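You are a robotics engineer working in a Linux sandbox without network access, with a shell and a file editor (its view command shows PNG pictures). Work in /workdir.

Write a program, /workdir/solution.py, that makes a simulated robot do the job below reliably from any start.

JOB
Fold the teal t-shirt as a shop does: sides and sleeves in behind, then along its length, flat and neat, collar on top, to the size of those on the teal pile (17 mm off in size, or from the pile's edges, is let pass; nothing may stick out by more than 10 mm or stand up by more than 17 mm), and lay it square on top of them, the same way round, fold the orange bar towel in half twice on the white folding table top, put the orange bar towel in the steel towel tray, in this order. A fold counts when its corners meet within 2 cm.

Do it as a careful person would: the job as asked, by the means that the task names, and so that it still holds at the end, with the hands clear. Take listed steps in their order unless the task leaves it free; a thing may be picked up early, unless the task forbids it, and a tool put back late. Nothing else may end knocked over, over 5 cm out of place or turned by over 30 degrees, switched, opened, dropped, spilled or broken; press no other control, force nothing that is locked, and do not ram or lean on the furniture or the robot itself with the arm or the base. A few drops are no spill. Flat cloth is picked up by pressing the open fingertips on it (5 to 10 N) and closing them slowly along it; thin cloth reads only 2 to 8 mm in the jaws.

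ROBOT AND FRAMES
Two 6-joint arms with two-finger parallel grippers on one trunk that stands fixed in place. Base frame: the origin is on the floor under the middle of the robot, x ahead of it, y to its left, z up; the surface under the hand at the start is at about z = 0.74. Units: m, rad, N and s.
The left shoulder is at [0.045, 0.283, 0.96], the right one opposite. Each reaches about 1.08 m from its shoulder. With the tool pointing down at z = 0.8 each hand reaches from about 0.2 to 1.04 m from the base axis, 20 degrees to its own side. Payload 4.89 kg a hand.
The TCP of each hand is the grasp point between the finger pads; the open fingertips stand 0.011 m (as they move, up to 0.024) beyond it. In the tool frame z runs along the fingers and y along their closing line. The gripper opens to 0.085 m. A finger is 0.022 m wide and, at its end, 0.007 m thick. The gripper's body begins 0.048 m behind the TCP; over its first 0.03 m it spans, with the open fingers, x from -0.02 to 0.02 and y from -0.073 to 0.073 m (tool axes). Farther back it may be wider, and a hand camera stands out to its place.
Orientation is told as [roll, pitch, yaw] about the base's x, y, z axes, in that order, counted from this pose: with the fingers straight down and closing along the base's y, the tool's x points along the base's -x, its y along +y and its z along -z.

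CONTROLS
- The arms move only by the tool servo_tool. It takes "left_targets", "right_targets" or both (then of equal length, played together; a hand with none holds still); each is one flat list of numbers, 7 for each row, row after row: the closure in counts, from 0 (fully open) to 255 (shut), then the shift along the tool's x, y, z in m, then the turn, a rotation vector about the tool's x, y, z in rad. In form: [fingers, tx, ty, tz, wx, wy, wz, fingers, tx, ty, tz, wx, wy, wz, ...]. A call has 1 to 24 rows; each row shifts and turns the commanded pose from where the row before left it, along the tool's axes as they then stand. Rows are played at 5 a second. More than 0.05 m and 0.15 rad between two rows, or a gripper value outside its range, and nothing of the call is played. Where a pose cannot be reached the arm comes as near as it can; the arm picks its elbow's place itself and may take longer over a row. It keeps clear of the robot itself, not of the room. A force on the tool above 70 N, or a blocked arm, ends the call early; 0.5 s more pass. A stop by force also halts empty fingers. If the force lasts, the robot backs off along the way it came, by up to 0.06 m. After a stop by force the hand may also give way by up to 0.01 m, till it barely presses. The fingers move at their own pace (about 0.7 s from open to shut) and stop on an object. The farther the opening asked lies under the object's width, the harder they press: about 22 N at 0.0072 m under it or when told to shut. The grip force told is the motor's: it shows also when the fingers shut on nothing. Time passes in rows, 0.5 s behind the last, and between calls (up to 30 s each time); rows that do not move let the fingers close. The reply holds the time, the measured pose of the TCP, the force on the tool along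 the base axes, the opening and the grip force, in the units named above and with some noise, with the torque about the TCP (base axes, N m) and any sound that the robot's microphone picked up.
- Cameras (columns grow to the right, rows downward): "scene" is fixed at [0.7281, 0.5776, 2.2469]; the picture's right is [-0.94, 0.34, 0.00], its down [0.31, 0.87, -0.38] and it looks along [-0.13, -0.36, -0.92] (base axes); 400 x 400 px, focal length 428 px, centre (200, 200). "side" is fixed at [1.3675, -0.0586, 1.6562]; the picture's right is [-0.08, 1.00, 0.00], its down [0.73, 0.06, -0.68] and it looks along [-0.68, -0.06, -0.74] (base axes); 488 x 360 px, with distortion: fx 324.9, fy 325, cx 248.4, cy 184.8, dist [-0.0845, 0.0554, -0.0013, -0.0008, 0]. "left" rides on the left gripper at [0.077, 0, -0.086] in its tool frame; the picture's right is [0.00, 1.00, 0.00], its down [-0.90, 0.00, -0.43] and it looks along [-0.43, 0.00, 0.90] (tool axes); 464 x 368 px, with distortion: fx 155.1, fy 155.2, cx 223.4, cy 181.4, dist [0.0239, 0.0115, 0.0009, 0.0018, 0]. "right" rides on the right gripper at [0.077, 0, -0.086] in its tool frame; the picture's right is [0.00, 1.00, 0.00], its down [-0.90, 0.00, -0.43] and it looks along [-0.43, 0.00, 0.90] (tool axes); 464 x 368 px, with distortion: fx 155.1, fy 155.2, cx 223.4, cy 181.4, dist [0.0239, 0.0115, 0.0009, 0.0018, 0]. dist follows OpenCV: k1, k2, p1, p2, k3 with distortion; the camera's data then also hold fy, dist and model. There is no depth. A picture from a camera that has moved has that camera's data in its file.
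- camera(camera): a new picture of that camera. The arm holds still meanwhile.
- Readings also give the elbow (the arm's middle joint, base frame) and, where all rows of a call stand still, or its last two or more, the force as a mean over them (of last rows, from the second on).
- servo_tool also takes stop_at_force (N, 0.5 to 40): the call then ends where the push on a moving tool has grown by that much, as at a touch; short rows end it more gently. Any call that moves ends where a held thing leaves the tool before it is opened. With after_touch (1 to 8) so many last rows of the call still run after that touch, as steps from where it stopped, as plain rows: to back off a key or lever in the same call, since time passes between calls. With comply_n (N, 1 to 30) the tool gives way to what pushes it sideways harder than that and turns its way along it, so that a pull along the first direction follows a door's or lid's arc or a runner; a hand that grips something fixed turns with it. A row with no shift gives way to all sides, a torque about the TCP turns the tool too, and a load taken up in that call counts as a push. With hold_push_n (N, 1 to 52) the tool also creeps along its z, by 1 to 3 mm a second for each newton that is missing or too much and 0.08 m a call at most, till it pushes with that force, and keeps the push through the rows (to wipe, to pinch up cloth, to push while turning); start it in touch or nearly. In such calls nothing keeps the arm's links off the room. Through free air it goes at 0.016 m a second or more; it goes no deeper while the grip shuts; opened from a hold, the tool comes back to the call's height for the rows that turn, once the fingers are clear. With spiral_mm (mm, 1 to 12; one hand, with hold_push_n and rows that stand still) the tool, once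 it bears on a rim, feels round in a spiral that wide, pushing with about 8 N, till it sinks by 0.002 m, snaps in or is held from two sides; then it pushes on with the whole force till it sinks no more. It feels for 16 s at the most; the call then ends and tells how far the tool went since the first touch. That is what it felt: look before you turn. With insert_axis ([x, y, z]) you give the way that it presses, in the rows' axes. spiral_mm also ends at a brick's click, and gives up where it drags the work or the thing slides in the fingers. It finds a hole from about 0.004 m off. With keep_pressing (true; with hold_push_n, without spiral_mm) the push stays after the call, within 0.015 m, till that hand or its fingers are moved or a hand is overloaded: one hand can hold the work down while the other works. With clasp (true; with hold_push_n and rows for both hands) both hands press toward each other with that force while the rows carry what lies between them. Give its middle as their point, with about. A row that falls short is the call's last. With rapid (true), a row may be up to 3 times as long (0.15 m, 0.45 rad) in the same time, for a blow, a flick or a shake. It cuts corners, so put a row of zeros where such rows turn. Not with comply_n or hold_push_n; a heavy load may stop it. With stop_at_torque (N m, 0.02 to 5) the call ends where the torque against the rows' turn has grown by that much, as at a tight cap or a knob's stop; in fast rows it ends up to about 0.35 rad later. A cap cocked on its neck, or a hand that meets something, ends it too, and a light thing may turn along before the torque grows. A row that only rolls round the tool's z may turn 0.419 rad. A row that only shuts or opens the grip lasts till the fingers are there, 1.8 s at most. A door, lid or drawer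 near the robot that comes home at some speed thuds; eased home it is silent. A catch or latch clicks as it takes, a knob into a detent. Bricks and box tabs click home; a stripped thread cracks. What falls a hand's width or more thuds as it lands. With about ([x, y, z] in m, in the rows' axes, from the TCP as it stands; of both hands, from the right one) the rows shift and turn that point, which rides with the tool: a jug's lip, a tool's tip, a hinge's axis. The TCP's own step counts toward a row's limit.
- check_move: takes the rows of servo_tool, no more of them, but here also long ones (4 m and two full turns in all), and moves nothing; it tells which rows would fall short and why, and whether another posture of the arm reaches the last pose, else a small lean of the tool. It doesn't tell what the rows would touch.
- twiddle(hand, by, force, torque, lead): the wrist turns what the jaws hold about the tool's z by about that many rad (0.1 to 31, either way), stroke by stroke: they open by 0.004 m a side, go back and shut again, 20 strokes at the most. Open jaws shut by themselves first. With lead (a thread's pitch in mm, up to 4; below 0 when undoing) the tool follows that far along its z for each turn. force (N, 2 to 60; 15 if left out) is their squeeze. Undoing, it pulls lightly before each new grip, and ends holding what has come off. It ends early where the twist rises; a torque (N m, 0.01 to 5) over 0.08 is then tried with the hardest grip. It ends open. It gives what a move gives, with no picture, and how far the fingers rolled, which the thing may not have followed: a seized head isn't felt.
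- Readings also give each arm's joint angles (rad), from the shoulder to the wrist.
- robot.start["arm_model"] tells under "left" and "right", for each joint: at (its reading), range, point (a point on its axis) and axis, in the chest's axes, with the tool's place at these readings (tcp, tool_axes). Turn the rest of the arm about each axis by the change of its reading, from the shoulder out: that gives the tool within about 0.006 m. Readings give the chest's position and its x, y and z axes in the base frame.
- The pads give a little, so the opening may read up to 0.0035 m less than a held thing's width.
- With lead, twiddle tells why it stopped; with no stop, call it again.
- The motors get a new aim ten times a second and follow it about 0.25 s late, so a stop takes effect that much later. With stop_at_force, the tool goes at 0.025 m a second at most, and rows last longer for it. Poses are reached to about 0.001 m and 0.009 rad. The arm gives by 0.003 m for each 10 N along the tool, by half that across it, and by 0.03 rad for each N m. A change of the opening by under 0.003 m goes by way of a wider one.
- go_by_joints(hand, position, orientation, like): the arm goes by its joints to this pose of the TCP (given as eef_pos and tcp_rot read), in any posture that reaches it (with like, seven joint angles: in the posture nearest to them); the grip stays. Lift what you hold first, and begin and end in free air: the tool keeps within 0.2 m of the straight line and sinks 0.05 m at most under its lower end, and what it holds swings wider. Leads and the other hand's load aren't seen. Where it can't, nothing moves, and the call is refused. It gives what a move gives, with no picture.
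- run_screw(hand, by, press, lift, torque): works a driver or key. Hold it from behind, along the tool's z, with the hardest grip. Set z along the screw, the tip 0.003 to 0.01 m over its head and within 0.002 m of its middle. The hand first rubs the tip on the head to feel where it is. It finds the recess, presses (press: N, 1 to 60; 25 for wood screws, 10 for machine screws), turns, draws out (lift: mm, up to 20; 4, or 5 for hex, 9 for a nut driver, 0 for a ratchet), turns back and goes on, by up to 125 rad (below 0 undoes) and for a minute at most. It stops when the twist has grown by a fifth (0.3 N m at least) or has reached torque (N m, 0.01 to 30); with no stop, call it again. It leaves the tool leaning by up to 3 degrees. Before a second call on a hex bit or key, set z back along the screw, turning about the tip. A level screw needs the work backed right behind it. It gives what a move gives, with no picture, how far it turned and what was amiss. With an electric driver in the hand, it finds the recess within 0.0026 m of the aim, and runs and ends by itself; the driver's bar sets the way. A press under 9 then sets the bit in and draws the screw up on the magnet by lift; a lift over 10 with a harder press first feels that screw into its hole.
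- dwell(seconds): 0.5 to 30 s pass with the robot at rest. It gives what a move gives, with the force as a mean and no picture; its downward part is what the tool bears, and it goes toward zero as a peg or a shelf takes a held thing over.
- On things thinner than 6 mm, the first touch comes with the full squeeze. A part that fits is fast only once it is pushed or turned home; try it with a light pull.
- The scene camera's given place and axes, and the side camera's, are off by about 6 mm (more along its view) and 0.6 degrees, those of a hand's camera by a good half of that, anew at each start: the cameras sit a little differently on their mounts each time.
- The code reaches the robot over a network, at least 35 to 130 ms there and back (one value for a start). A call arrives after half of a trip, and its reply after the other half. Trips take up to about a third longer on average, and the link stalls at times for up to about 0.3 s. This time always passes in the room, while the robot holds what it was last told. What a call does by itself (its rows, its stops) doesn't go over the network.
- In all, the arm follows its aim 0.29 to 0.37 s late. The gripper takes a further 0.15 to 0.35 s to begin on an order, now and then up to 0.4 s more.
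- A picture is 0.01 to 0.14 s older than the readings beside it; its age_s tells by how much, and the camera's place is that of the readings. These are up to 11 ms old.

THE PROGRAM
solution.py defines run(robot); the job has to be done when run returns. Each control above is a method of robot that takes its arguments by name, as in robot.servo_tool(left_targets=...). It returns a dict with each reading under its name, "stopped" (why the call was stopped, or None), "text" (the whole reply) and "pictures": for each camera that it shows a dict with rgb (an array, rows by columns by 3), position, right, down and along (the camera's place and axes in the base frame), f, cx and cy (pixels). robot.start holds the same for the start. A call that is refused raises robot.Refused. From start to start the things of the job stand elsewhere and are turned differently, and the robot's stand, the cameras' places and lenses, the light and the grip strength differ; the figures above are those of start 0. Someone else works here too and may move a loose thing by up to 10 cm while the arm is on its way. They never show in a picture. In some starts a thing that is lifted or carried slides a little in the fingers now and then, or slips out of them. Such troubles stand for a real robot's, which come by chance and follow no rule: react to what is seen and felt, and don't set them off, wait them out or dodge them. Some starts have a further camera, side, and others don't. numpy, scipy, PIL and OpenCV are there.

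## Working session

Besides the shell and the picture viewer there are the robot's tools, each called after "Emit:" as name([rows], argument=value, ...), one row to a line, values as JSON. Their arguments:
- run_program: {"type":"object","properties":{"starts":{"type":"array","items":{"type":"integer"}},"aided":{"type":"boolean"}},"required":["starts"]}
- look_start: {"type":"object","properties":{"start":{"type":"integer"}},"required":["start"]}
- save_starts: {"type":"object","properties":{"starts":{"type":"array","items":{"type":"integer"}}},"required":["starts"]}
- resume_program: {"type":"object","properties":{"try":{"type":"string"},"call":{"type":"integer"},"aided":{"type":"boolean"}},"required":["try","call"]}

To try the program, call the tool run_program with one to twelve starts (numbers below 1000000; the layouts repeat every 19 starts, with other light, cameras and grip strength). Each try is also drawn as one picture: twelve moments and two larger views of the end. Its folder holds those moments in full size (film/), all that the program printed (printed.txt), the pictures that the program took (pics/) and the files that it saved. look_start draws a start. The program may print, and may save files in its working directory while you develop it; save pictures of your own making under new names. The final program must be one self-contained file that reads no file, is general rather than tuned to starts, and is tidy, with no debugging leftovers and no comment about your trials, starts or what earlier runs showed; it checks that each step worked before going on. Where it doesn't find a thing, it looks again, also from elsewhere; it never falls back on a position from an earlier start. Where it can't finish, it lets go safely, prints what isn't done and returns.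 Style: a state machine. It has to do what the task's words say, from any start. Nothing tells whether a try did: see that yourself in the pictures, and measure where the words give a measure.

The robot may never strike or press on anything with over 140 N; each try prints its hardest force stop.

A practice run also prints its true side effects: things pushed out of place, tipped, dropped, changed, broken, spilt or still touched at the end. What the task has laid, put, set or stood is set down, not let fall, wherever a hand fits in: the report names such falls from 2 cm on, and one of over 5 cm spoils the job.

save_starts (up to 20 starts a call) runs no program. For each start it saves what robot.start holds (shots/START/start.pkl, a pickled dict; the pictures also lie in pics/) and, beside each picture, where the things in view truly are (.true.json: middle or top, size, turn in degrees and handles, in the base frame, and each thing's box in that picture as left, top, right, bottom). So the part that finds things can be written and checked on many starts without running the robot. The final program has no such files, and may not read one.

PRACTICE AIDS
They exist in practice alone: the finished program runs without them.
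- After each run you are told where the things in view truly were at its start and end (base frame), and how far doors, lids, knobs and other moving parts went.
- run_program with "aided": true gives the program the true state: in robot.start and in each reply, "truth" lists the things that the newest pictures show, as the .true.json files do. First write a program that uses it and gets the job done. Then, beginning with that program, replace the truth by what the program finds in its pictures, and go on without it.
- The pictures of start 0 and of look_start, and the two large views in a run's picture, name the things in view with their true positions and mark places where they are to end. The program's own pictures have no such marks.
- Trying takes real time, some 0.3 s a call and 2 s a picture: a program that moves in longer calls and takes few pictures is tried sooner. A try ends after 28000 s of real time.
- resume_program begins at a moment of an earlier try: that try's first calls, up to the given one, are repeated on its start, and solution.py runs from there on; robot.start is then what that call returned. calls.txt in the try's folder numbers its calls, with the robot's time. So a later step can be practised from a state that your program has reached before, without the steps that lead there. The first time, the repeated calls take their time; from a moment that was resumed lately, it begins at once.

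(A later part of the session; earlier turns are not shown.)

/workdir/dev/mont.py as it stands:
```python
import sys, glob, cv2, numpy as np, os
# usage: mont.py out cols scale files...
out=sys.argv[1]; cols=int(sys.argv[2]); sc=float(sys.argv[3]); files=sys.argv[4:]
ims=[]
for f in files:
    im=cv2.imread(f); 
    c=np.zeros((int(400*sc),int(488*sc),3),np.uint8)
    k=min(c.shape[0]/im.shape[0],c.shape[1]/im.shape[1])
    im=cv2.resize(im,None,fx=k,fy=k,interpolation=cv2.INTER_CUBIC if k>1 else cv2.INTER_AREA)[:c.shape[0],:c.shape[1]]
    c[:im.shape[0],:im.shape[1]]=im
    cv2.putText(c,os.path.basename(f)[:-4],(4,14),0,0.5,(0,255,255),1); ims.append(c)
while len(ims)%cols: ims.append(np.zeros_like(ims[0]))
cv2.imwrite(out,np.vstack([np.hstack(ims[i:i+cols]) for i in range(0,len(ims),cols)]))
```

View /workdir/dev/m.png

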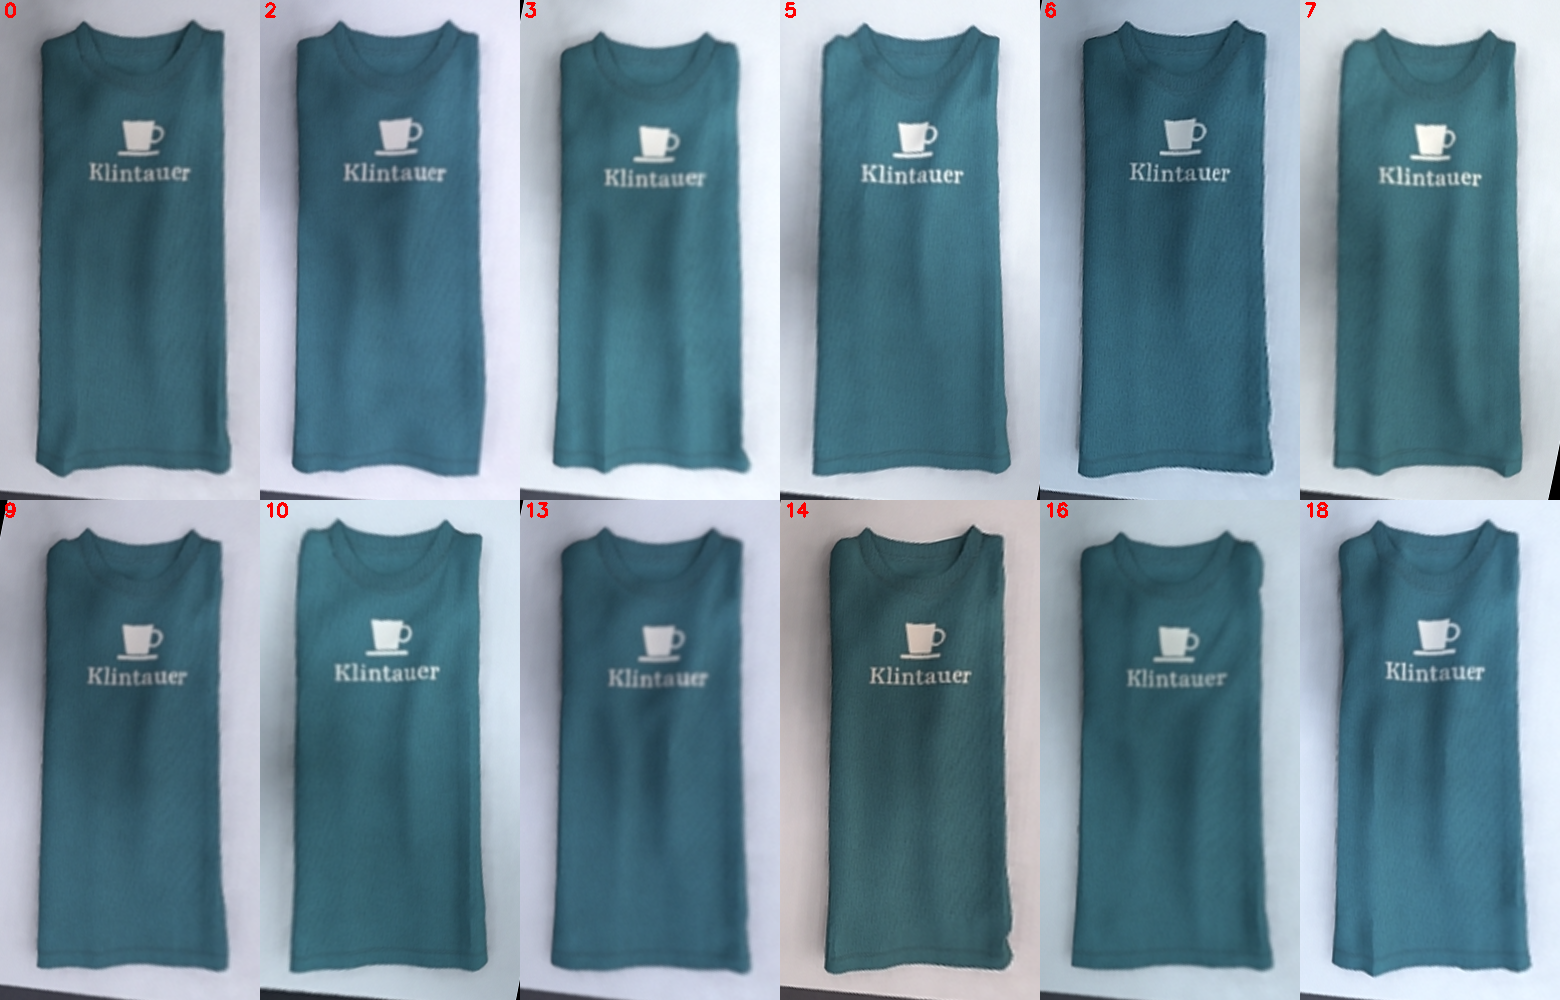

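View /workdir/dev/o.png

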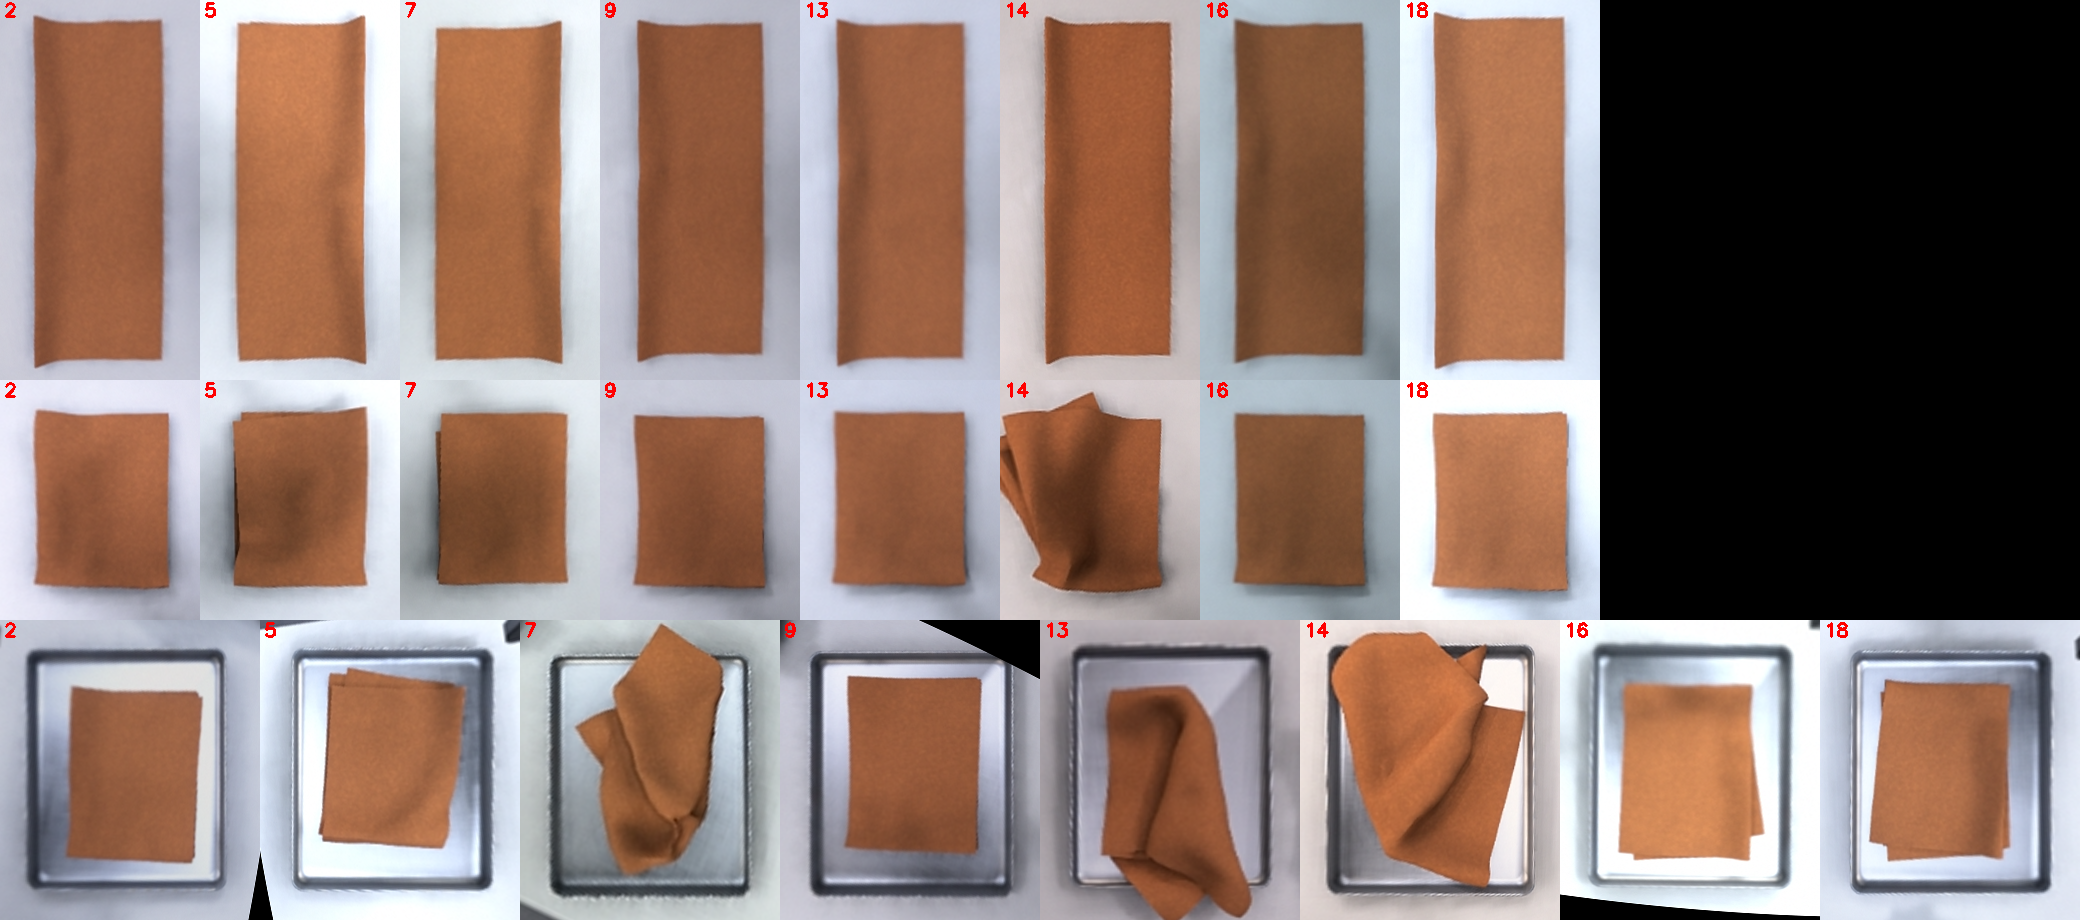

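```bash
cd /workdir; F=""; for s in 7 13 9 2; do F="$F $(ls runs/010_start$s/pics/*.png | tail -4 | head -2)"; done; python dev/mont.py dev/o.png 4 1.0 $F; for s in 2 5 7 9 13 14 16 18; do echo "== $s"; sed -n '/FOLD_TOWEL_TWICE/,$p' runs/010_start$s/log.txt | grep "gathered\|shut" | cut -c1-140; done; sed -n '95,125p' runs/010_start7/calls.txt | cut -c1-150 | head -5; grep -n "" runs/010_start7/calls.txt | tail -22 | cut -c1-200
```

```text
== 2
   gathered t=333.8 real=2805  | l [0.648, 0.015, 0.742, -1.742, 0.014, 0.091] w16.1 f1 Fz3.4
   shut t=336.1 real=2813  | l [0.648, 0.015, 0.742, -1.742, 0.013, 0.093] w3.2 f41 Fz4.7
   shut t=340.1 real=2843  | r [0.629, -0.082, 0.759, 1.407, -0.019, -0.094] w4.3 f41 Fz0.9
   gathered t=380.1 real=2919  | l [0.538, -0.018, 0.742, 1.428, -0.098, 0.017] w15.9 f3 Fz5.1
   shut t=381.6 real=2925  | l [0.539, -0.018, 0.745, 1.426, -0.107, 0.016] w6.2 f28 Fz10.4
== 5
   gathered t=346.3 real=2887  | r [0.632, -0.013, 0.743, 1.592, -0.001, -0.093] w15.4 f1 Fz6.3
   shut t=348.2 real=2894  | r [0.632, -0.014, 0.742, 1.592, -0.005, -0.092] w3.2 f39 Fz5.9
   shut t=352.2 real=2916  | l [0.636, 0.084, 0.75, -1.552, -0.002, 0.094] w4.5 f40 Fz1.5
   gathered t=396.0 real=2989  | r [0.526, 0.032, 0.742, -1.565, -0.101, 0.001] w15.7 f2 Fz3.2
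   shut t=404.2 real=3022  | r [0.526, 0.032, 0.744, -1.566, -0.103, 0.001] w2.9 f40 Fz1.5
   gathered t=410.2 real=3037  | r [0.529, 0.033, 0.743, -1.573, -0.106, -0.002] w13.8 f2 Fz2.3
   shut t=412.8 real=3046  | r [0.529, 0.033, 0.743, -1.573, -0.1, 0.0] w3.1 f40 Fz5.1
== 7
   gathered t=354.4 real=2925  | r [0.643, -0.015, 0.742, 1.669, 0.004, -0.091] w14.2 f1 Fz3.7
   shut t=363.0 real=2954  | r [0.643, -0.015, 0.743, 1.667, 0.003, -0.089] w3.9 f23 Fz-0.6
   shut t=367.1 real=2976  | l [0.63, 0.083, 0.759, -1.471, -0.007, 0.094] w5.9 f22 Fz1.1
   gathered t=410.2 real=3061  | r [0.537, 0.027, 0.742, -1.44, -0.106, -0.014] w15.6 f1 Fz2.8
   shut t=412.2 real=3068  | r [0.537, 0.026, 0.743, -1.438, -0.102, -0.012] w12.3 f20 Fz2.4
== 9
   gathered t=364.3 real=2862  | l [0.639, 0.013, 0.743, -1.616, -0.001, 0.092] w14.7 f1 Fz4.2
   shut t=372.9 real=2899  | l [0.639, 0.013, 0.743, -1.616, -0.001, 0.092] w4.0 f23 Fz0.4
   shut t=377.3 real=2927  | r [0.631, -0.08, 0.75, 1.529, -0.002, -0.096] w5.0 f23 Fz0.6
   gathered t=419.4 real=3004 stopped in row 10 (left hand): the held thing left the tool; the commanded pose is now the measured one | l [0
   shut t=420.9 real=3011  | l [0.535, -0.034, 0.743, 1.508, -0.099, 0.004] w4.9 f24 Fz1.3
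== 13
   gathered t=352.8 real=2837  | l [0.637, 0.017, 0.742, -1.637, 0.006, 0.092] w15.8 f1 Fz3.6
   shut t=354.7 real=2844  | l [0.637, 0.016, 0.742, -1.635, 0.001, 0.093] w3.7 f21 Fz4.2
   shut t=358.6 real=2873  | r [0.629, -0.083, 0.76, 1.503, -0.006, -0.094] w4.9 f21 Fz0.4
   gathered t=400.3 real=2956  | l [0.534, -0.027, 0.743, 1.496, -0.101, 0.005] w16.1 f0 Fz4.4
   shut t=402.3 real=2964  | l [0.534, -0.027, 0.743, 1.499, -0.105, 0.004] w12.9 f19 Fz5.8
== 14
   gathered t=354.5 real=2837  | l [0.653, 0.013, 0.742, -1.756, 0.018, 0.087] w16.4 f3 Fz3.8
   shut t=356.9 real=2847  | l [0.653, 0.013, 0.743, -1.756, 0.018, 0.087] w8.5 f17 Fz6.2
   shut t=361.0 real=2860  | r [0.632, -0.078, 0.76, 1.379, -0.018, -0.097] w2.3 f24 Fz0.1
   gathered t=401.2 real=2926  | l [0.547, -0.009, 0.741, 1.325, -0.091, 0.025] w15.9 f0 Fz3.5
   shut t=403.1 real=2934  | l [0.548, -0.009, 0.742, 1.325, -0.097, 0.026] w2.7 f21 Fz3.5
   gathered t=409.4 real=2945  | l [0.552, -0.011, 0.742, 1.325, -0.096, 0.028] w15.5 f0 Fz2.5
   shut t=416.9 real=2969  | l [0.552, -0.011, 0.742, 1.325, -0.097, 0.029] w2.9 f20 Fz3.9
   gathered t=423.0 real=2983  | l [0.556, -0.011, 0.741, 1.323, -0.09, 0.026] w16.4 f0 Fz2.8
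   shut t=424.8 real=2991  | l [0.556, -0.011, 0.742, 1.325, -0.097, 0.028] w3.5 f19 Fz3.6
== 16
   gathered t=325.4 real=2562  | l [0.623, 0.016, 0.742, -1.497, -0.007, 0.092] w16.2 f0 Fz6.2
   shut t=333.6 real=2599  | l [0.623, 0.016, 0.742, -1.496, -0.005, 0.093] w2.8 f45 Fz0.7
   shut t=337.4 real=2633  | r [0.631, -0.087, 0.75, 1.637, 0.004, -0.093] w3.9 f45 Fz0.2
   gathered t=377.7 real=2710  | l [0.527, -0.043, 0.743, 1.68, -0.098, -0.015] w16.3 f3 Fz2.0
   shut t=384.9 real=2751  | l [0.527, -0.043, 0.743, 1.679, -0.107, -0.012] w4.0 f44 Fz4.2
== 18
   gathered t=319.8 real=2686  | l [0.634, 0.015, 0.743, -1.543, -0.001, 0.094] w15.3 f1 Fz5.4
   shut t=321.7 real=2691  | l [0.634, 0.015, 0.742, -1.543, -0.001, 0.092] w3.5 f33 Fz5.0
   shut t=325.6 real=2709  | r [0.634, -0.081, 0.76, 1.595, 0.006, -0.094] w5.0 f20 Fz-0.2
   gathered t=365.0 real=2785  | l [0.533, -0.041, 0.742, 1.602, -0.103, -0.0] w16.0 f3 Fz4.0
   shut t=366.5 real=2793  | l [0.533, -0.041, 0.743, 1.602, -0.11, 0.001] w5.4 f22 Fz5.7
95 270.8 s servo_tool
96 270.9 s camera
97 276.6 s servo_tool
98 276.7 s camera
99 279.6 s servo_tool
147:147 397.8 s camera
148:148 404.3 s servo_tool
149:149 405.5 s servo_tool
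150:150 406.8 s servo_tool
151:151 410.2 s servo_tool
152:152 412.2 s servo_tool
153:153 414.8 s servo_tool
154:154 414.9 s camera
155:155 418.6 s servo_tool
156:156 418.7 s camera
157:157 422.0 s servo_tool
158:158 423.5 s servo_tool
159:159 425.2 s servo_tool
160:160 428.0 s servo_tool
161:161 428.0 s camera
162:162 433.7 s servo_tool
163:163 433.8 s camera
164:164 435.5 s servo_tool
165:165 435.5 s camera
166:166 441.3 s servo_tool
167:167 441.3 s camera
168:168 444.9 s servo_tool
```

View /workdir/dev/o.png

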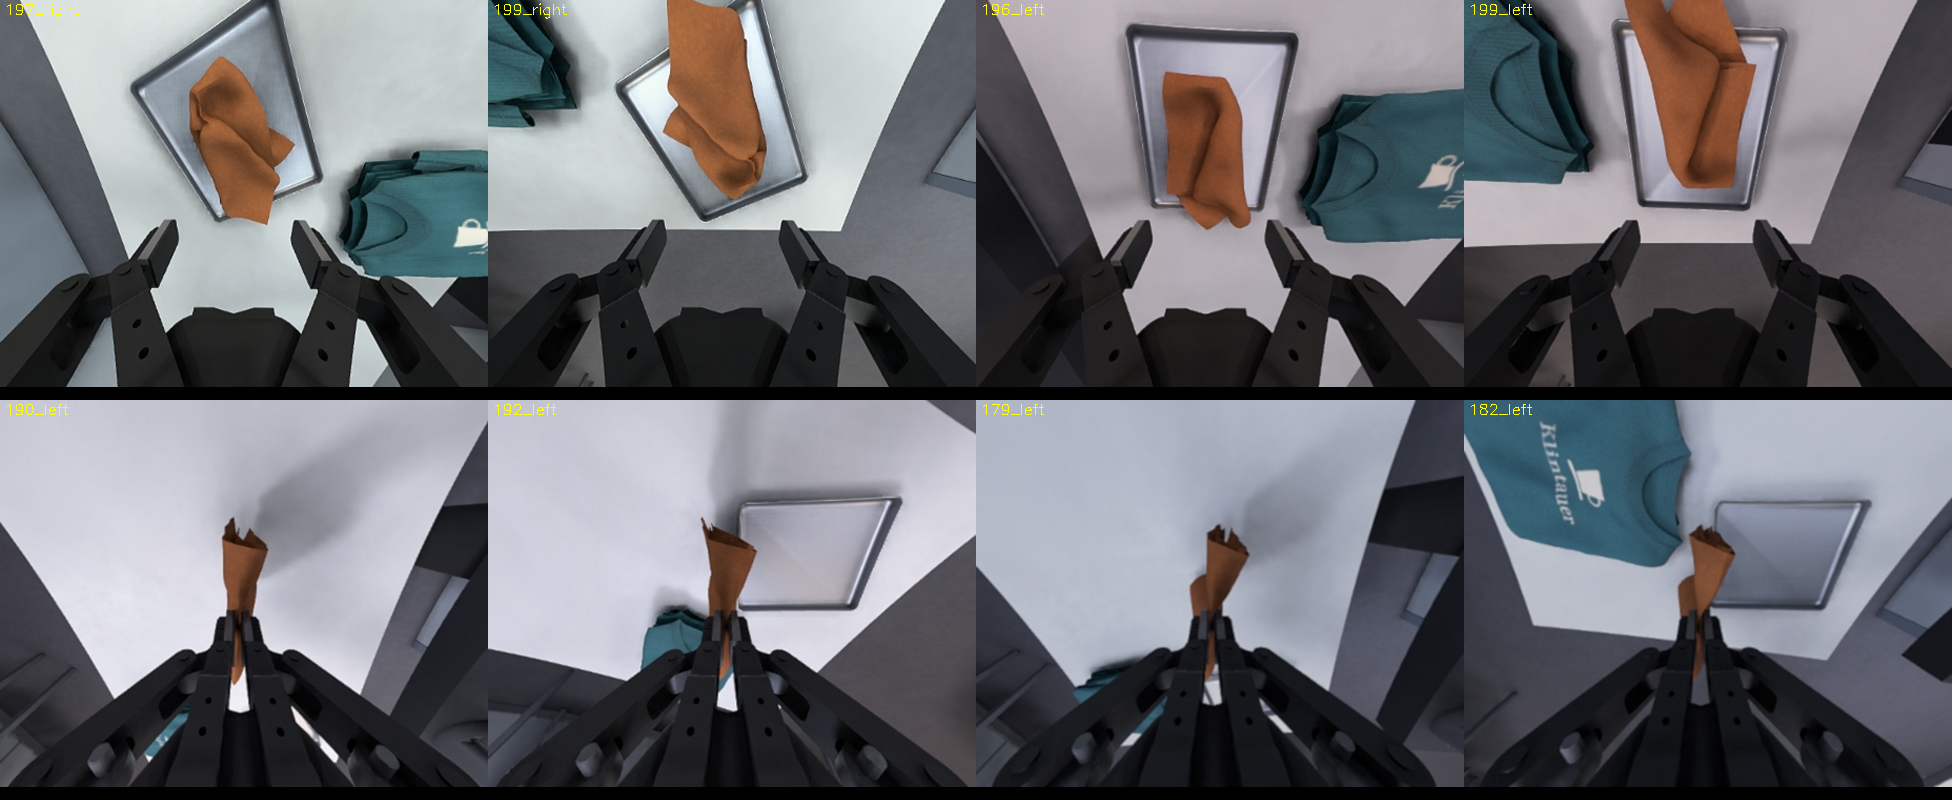

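```bash
cd /workdir; F=""; for s in 7 13 5 16; do n=$(grep overpics runs/010_start$s/log.txt | tail -2 | awk '{print $2+1}'); for k in $n; do F="$F $(ls runs/010_start$s/pics/*.png | grep -v /000_ | sed -n ${k}p)"; done; done; python dev/mont.py dev/o.png 4 1.0 $F;  sed -n '/PUT_TOWEL/,$p' runs/010_start7/log.txt | cut -c1-150
```

```text
PUT_TOWEL_IN_TRAY t=385.0
   tray [ 0.847 -0.523] -65.0
   TRUTH steel  [0.846, -0.523, 0.75] 116.0 
   gathered t=410.2 real=3061  | r [0.537, 0.027, 0.742, -1.44, -0.106, -0.014] w15.6 f1 Fz2.8
   shut t=412.2 real=3068  | r [0.537, 0.026, 0.743, -1.438, -0.102, -0.012] w12.3 f20 Fz2.4
   carried t=414.8 real=3078  | r [0.594, 0.034, 0.929, -1.438, -0.003, -0.0] w12.3 f20 Fz-0.5
   overpics 40
   carried t=418.6 real=3090  | r [0.788, -0.394, 0.931, 0.44, 0.001, 0.003] w2.4 f8 Fz0.1
   overpics 41
   carried t=422.0 real=3103  | r [0.871, -0.573, 0.765, 0.441, -0.004, 0.0] w2.4 f8 Fz-0.3
CHECK_TRAY t=425.2
   pics 44 45
   TRUTH orange [0.845, -0.5, 0.757] [[0.873, -0.417, 0.758], [0.794, -0.389, 0.778], [0.757, -0.515, 0.745], [0.866, -0.612, 0.775]] 0.786
```

View /workdir/dev/o.png

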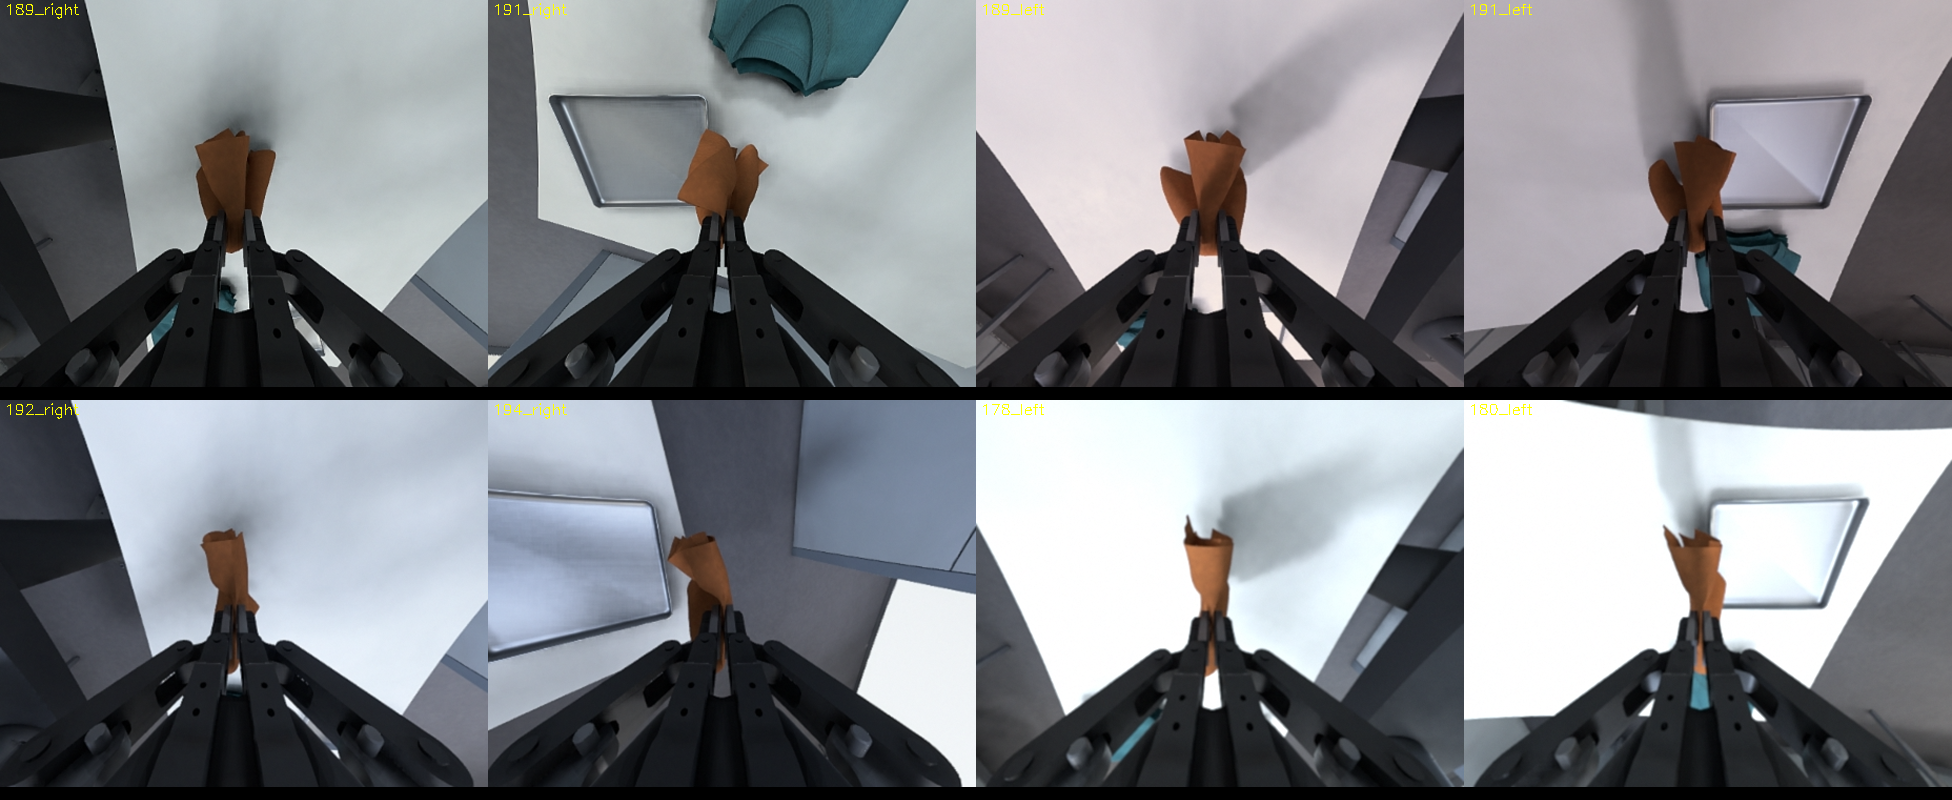

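```bash
cd /workdir; ls; ls dev; cat dev/motion.py
```

```text
dev
log.txt
pics
runs
shots
solution.py
start0
all_sc.png
all_sd.png
build.py
dry.py
dryall.sh
e1.py
e2.py
e3.py
e4.py
e5.py
e6.py
e7.py
job.py
kin.py
lay.py
lg.sh
lib0.py
lib1.py
log.py
m.png
m2.png
mock.py
mont.py
motion.py
o.png
o0.png
o1.png
p1.py
p2.py
p3.py
t1.py
t2.py
t3.py
t4.py
t5.py
t6.py
tmpl.py
util.py
v1.py
v2.py
v3.py
v4.py
v5.py
v6.py
v7.py
vision.py
vision_old.py
vw.py
x1.py
from collections import Counter
from enum import Enum, auto

import cv2
import numpy as np
from scipy.optimize import least_squares
from scipy.spatial import cKDTree
from scipy.spatial.transform import Rotation

HANDS = ("left", "right")
SIDE = {"left": 1.0, "right": -1.0}
UP = np.array([0.0, 0.0, 1.0])
TOOL_DOWN = np.diag([-1.0, 1.0, -1.0])
TABLE = 0.74
HOVER = 0.87
TIP = 0.024
OPEN = 0.085
RADII = np.array([0.055, 0.06, 0.04, 0.042, 0.042, 0.042, 0.03, 0.028, 0.012])
CLEARANCE = np.where(np.minimum.outer(np.arange(9), np.arange(9)) >= 4, 0.036, 0.05)
YAW, LEAN, WIDTH, FIRM = 3, slice(4, 6), 6, 7


def unit(v):
    return v / np.maximum(np.linalg.norm(v, axis=-1, keepdims=True), 1e-9)


def heading(v):
    return float(np.arctan2(v[1], v[0]))


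def direction(angle):
    return np.array([np.cos(angle), np.sin(angle)])


def leftward(v):
    return np.array([-v[1], v[0]])


def wrap(angle, period=2 * np.pi):
    return (angle + period / 2) % period - period / 2


def other(hand):
    return HANDS[hand == "left"]


def hand_for(xy):
    return HANDS[int(xy[1] < 0)]


def closing_yaw(line, near=0.0):
    """The yaw nearest to near at which the fingers close along line."""
    return near + wrap(heading(line) - np.pi / 2 - near, np.pi)


def pose(xy, z, yaw, width, lean=(0.0, 0.0), firm=0.0):
    """Fingertips, yaw, the wrist's lean (rad, toward x and y), opening, and how firmly to keep that lean."""
    return np.array([xy[0], xy[1], z, yaw, lean[0], lean[1], width, firm], float)


def tilting(lean):
    return Rotation.from_rotvec(np.cross(UP, np.insert(lean, 2, 0.0, axis=-1)))


def tool_axes(poses):
    return (tilting(poses[..., LEAN]) * Rotation.from_rotvec(poses[..., YAW, None] * UP)).as_matrix() @ TOOL_DOWN


def posture(hand, tip, axes):
    """Capsules round an arm's links, its spare reach, and how near its wrist is to locking."""
    base = np.array([0.06, 0.42 * SIDE[hand], 0.96])
    upper, fore = 0.425, 0.392
    tx, ty, tz = axes[..., 0], axes[..., 1], axes[..., 2]
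    wrist = tip - 0.266 * tz
    d = wrist - base
    swing = np.arctan2(d[:, 1], d[:, 0]) + SIDE[hand] * np.arcsin(np.minimum(0.134 / np.hypot(d[:, 0], d[:, 1]), 1))
    ahead = np.stack([np.cos(swing), np.sin(swing), 0 * swing], -1)
    inward = SIDE[hand] * np.cross(ahead, UP)
    link = unit(SIDE[hand] * np.cross(inward, tz))
    end = wrist - 0.1 * link
    out, high = ((end - base) * ahead).sum(-1), end[:, 2] - base[2]
    span = np.hypot(out, high)
    rise = np.arctan2(high, out) + np.arccos(np.clip((span ** 2 + upper ** 2 - fore ** 2) / (2 * span * upper), -1, 1))
    elbow = base + upper * (np.cos(rise)[:, None] * ahead + np.sin(rise)[:, None] * UP)
    knuckle = tip - 0.1 * tz
    links = [(base + 0.138 * inward, elbow + 0.138 * inward), (elbow + 0.02 * inward, elbow + 0.15 * inward),
             (elbow + 0.007 * inward, end - 0.127 * inward), (end - 0.147 * inward, end), (end - 0.02 * link, wrist),
             (wrist - 0.025 * tz, tip - 0.11 * tz), (knuckle - 0.04 * ty, knuckle + 0.04 * ty),
             (tip - 0.12 * tz, tip - 0.115 * tz + 0.077 * tx), (knuckle, tip - 0.012 * tz)]
    spare = np.minimum(upper + fore - span, span - 0.22)
    return np.stack([np.stack(ends, 1) for ends in links], 1), spare, np.abs((inward * tz).sum(-1))


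def gaps(one, two):
    """Distances between all capsules of two arms, row by row."""
    p, u = one[:, :, None, 0], one[:, :, None, 1] - one[:, :, None, 0]
    q, v = two[:, None, :, 0], two[:, None, :, 1] - two[:, None, :, 0]
    w = p - q
    a, b, c, d, e = (u * u).sum(-1), (u * v).sum(-1), (v * v).sum(-1), (u * w).sum(-1), (v * w).sum(-1)
    s = np.clip((b * e - c * d) / np.maximum(a * c - b * b, 1e-12), 0, 1)
    t = np.clip((b * s + e) / c, 0, 1)
    s = np.clip((b * t - d) / a, 0, 1)
    return np.linalg.norm(w + s[..., None] * u - t[..., None] * v, axis=-1) - RADII[:, None] - RADII


def shortfalls(paths, most_lean):
    """Row by row, by how many metres the arms miss their reach, their clearances and the allowed lean."""
    misses, capsules = [], []
    for hand in HANDS:
        path = paths[hand]
        arm, spare, locking = posture(hand, path[:, :3], tool_axes(path))
        lowest = (arm[:, 5:8, :, 2].min(-1) - RADII[5:8]).min(-1)
        misses += [0.014 - spare, 0.1 * (locking - 0.92), path[:, 2] + 0.005 - lowest,
                   0.2 * (np.linalg.norm(path[:, LEAN], axis=1) - most_lean)]
        capsules.append(arm)
    misses.append(np.linalg.norm(np.maximum(CLEARANCE - gaps(*capsules), 0), axis=(1, 2)))
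    return np.maximum(np.stack(misses, 1), 0)


def interpolate(start, goals, step):
    """Both hands' poses row by row through their goals; a hand with fewer goals waits."""
    paths = {hand: [start[hand]] for hand in HANDS}
    for k in range(max(map(len, goals.values()))):
        legs = {}
        for hand in HANDS:
            here = paths[hand][-1]
            legs[hand] = (here, goals[hand][k] if k < len(goals.get(hand, ())) else here)
        rows = max(max(np.linalg.norm(b[:3] - a[:3]) / step, np.linalg.norm(b[3:6] - a[3:6]) / 0.14, 1)
                   for a, b in legs.values())
        for hand, (a, b) in legs.items():
            paths[hand] += list(np.linspace(a, b, int(np.ceil(rows - 1e-6)) + 1)[1:])
    return {hand: np.array(path) for hand, path in paths.items()}


class Plan:
    """A move through goals in which the wrists lean just enough to reach and to keep clear of each other."""

    def __init__(self, start, goals, step=0.045, most_lean=0.9):
        self.hands, self.most_lean = list(goals), most_lean
        self.paths = self.wished = interpolate(start, goals, step)
        self.cost = 0.0
        if self.shortfall() > 0:
            rows = len(self.wished["left"]) - 1
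            self.shape = (rows, len(self.hands), 2)
            fit = least_squares(self.strain, np.zeros(np.prod(self.shape)), self.slopes, max_nfev=40, ftol=1e-3)
            self.paths, self.cost = self.leaned(fit.x), fit.cost
        self.feasible = self.shortfall() < 0.004

    def shortfall(self):
        return shortfalls(self.paths, self.most_lean)[1:].max()

    def leaned(self, x):
        paths = {hand: path.copy() for hand, path in self.wished.items()}
        for i, hand in enumerate(self.hands):
            paths[hand][1:, LEAN] += x.reshape(self.shape)[:, i]
        return paths

    def row_strain(self, x):
        parts = [400 * shortfalls(self.leaned(x), self.most_lean)[1:]]
        for i, hand in enumerate(self.hands):
            extra, wished = x.reshape(self.shape)[:, i], self.wished[hand][1:]
            along_jaws = (extra * direction(wished[:, YAW] + np.pi / 2).T).sum(1)
            parts += [extra * (1 + 7 * wished[:, FIRM, None] ** 3), (60 * wished[:, FIRM] ** 3 * along_jaws)[:, None]]
        return np.hstack(parts)

    def strain(self, x):
        return np.concatenate([self.row_strain(x).ravel(), 4 * np.diff(x.reshape(self.shape), axis=0, prepend=0).ravel()])

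    def slopes(self, x):
        rows, width = self.shape[0], 2 * self.shape[1]
        here = self.row_strain(x)
        slopes = np.zeros((rows, here.shape[1], rows, width))
        for k in range(width):
            nudged = x.copy()
            nudged[k::width] += 1e-5
            slopes[np.arange(rows), :, np.arange(rows), k] = (self.row_strain(nudged) - here) / 1e-5
        return np.vstack([slopes.reshape(here.size, x.size), 4 * (np.eye(x.size) - np.eye(x.size, k=-width))])

    def end(self):
        return {hand: path[-1] for hand, path in self.paths.items()}


class Trouble(Exception):
    """A step did not go as planned."""


class Arms:
    """Keeps the commanded pose of both hands and turns paths into servo rows."""

    def __init__(self, robot):
        self.robot, self.reply, self.at = robot, robot.start, {}
        for hand in HANDS:
            self.at[hand] = pose((0, 0), 0, 0, 0 if self.reply[hand + "_grip_force"] > 5 else self.width(hand))
            self.at[hand] = self.measured(hand)

    def width(self, hand):
        return self.reply[hand + "_grip_width"]

    def squeeze(self, hand):
        return self.reply[hand + "_grip_force"]

    def push(self, hand):
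        return self.reply[hand + "_wrist_force"][2]

    def measured(self, hand):
        axes = Rotation.from_euler("xyz", self.reply[hand + "_tcp_rot"]).as_matrix() @ TOOL_DOWN
        tip = np.array(self.reply[hand + "_eef_pos"]) + TIP * axes[:, 2]
        lean = -unit(axes[:2, 2]) * np.arccos(np.clip(-axes[2, 2], -1, 1))
        yaw = heading(-(tilting(lean).inv().as_matrix() @ axes)[:, 0])
        return pose(tip, tip[2], yaw, self.at[hand][WIDTH], lean)

    def play(self, paths, **options):
        """Plays paths that begin at the commanded pose; returns whether they were played to the end."""
        fine = interpolate(self.at, {hand: list(path[1:]) for hand, path in paths.items()}, 0.046)
        rows = {}
        for hand in paths:
            axes = tool_axes(fine[hand])
            back = axes[:-1].transpose(0, 2, 1)
            shifts = (back @ np.diff(fine[hand][:, :3] - TIP * axes[..., 2], axis=0)[..., None])[..., 0]
            closure = np.clip(255 * (1 - fine[hand][1:, WIDTH] / OPEN), 0, 255)
            rows[hand] = np.column_stack([closure, shifts, Rotation.from_matrix(back @ axes[1:]).as_rotvec()]).round(6)
        count = len(fine["left"]) - 1
        for first in range(0, count, 24):
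            targets = {hand + "_targets": rows[hand][first:first + 24].ravel().tolist() for hand in paths}
            self.reply = self.robot.servo_tool(**targets, **options)
            cut_short = bool(self.reply["stopped"]) or "out of reach" in self.reply["text"]
            for hand in paths:
                self.at[hand] = fine[hand][min(first + 24, count)].copy()
                if cut_short:
                    self.at[hand] = self.measured(hand)
                elif "hold_push_n" in options:
                    self.at[hand][2] = self.measured(hand)[2] - 0.0003 * max(self.push(hand), 0)
            if cut_short:
                return False
        return True

    def follow(self, plan, **options):
        if not plan.feasible:
            raise Trouble("a move is out of reach")
        if not self.play({hand: plan.paths[hand] for hand in plan.hands}, **options):
            raise Trouble(self.reply["stopped"] or "a move fell short")

    def go(self, goals, step=0.045, most_lean=0.9, **options):
        self.follow(Plan(self.at, goals, step, most_lean), **options)

    def changed(self, hand, by=(0, 0, 0), width=None):
        """The hand's commanded pose, shifted or with another opening."""
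        new = self.at[hand].copy()
        new[:3] += by
        new[WIDTH] = new[WIDTH] if width is None else width
        return new

    def raised(self, hand):
        """The hand's commanded pose, lifted clear of all that lies on the table."""
        return self.changed(hand, UP * max(0, HOVER - self.at[hand][2]))

    def picture(self, camera):
        self.reply = {**self.reply, **self.robot.camera(camera=camera)}
        return self.reply["pictures"][camera]

    def dwell(self, seconds=0.5):
        self.reply = self.robot.dwell(seconds=seconds)

    def park(self, hands=HANDS):
        goals = {hand: [self.raised(hand), pose((0.45, 0.5 * SIDE[hand]), 1.02, 0, OPEN)] for hand in hands}
        if any(np.abs(goals[hand][1] - self.at[hand]).max() > 0.01 for hand in hands):
            self.go(goals)
```

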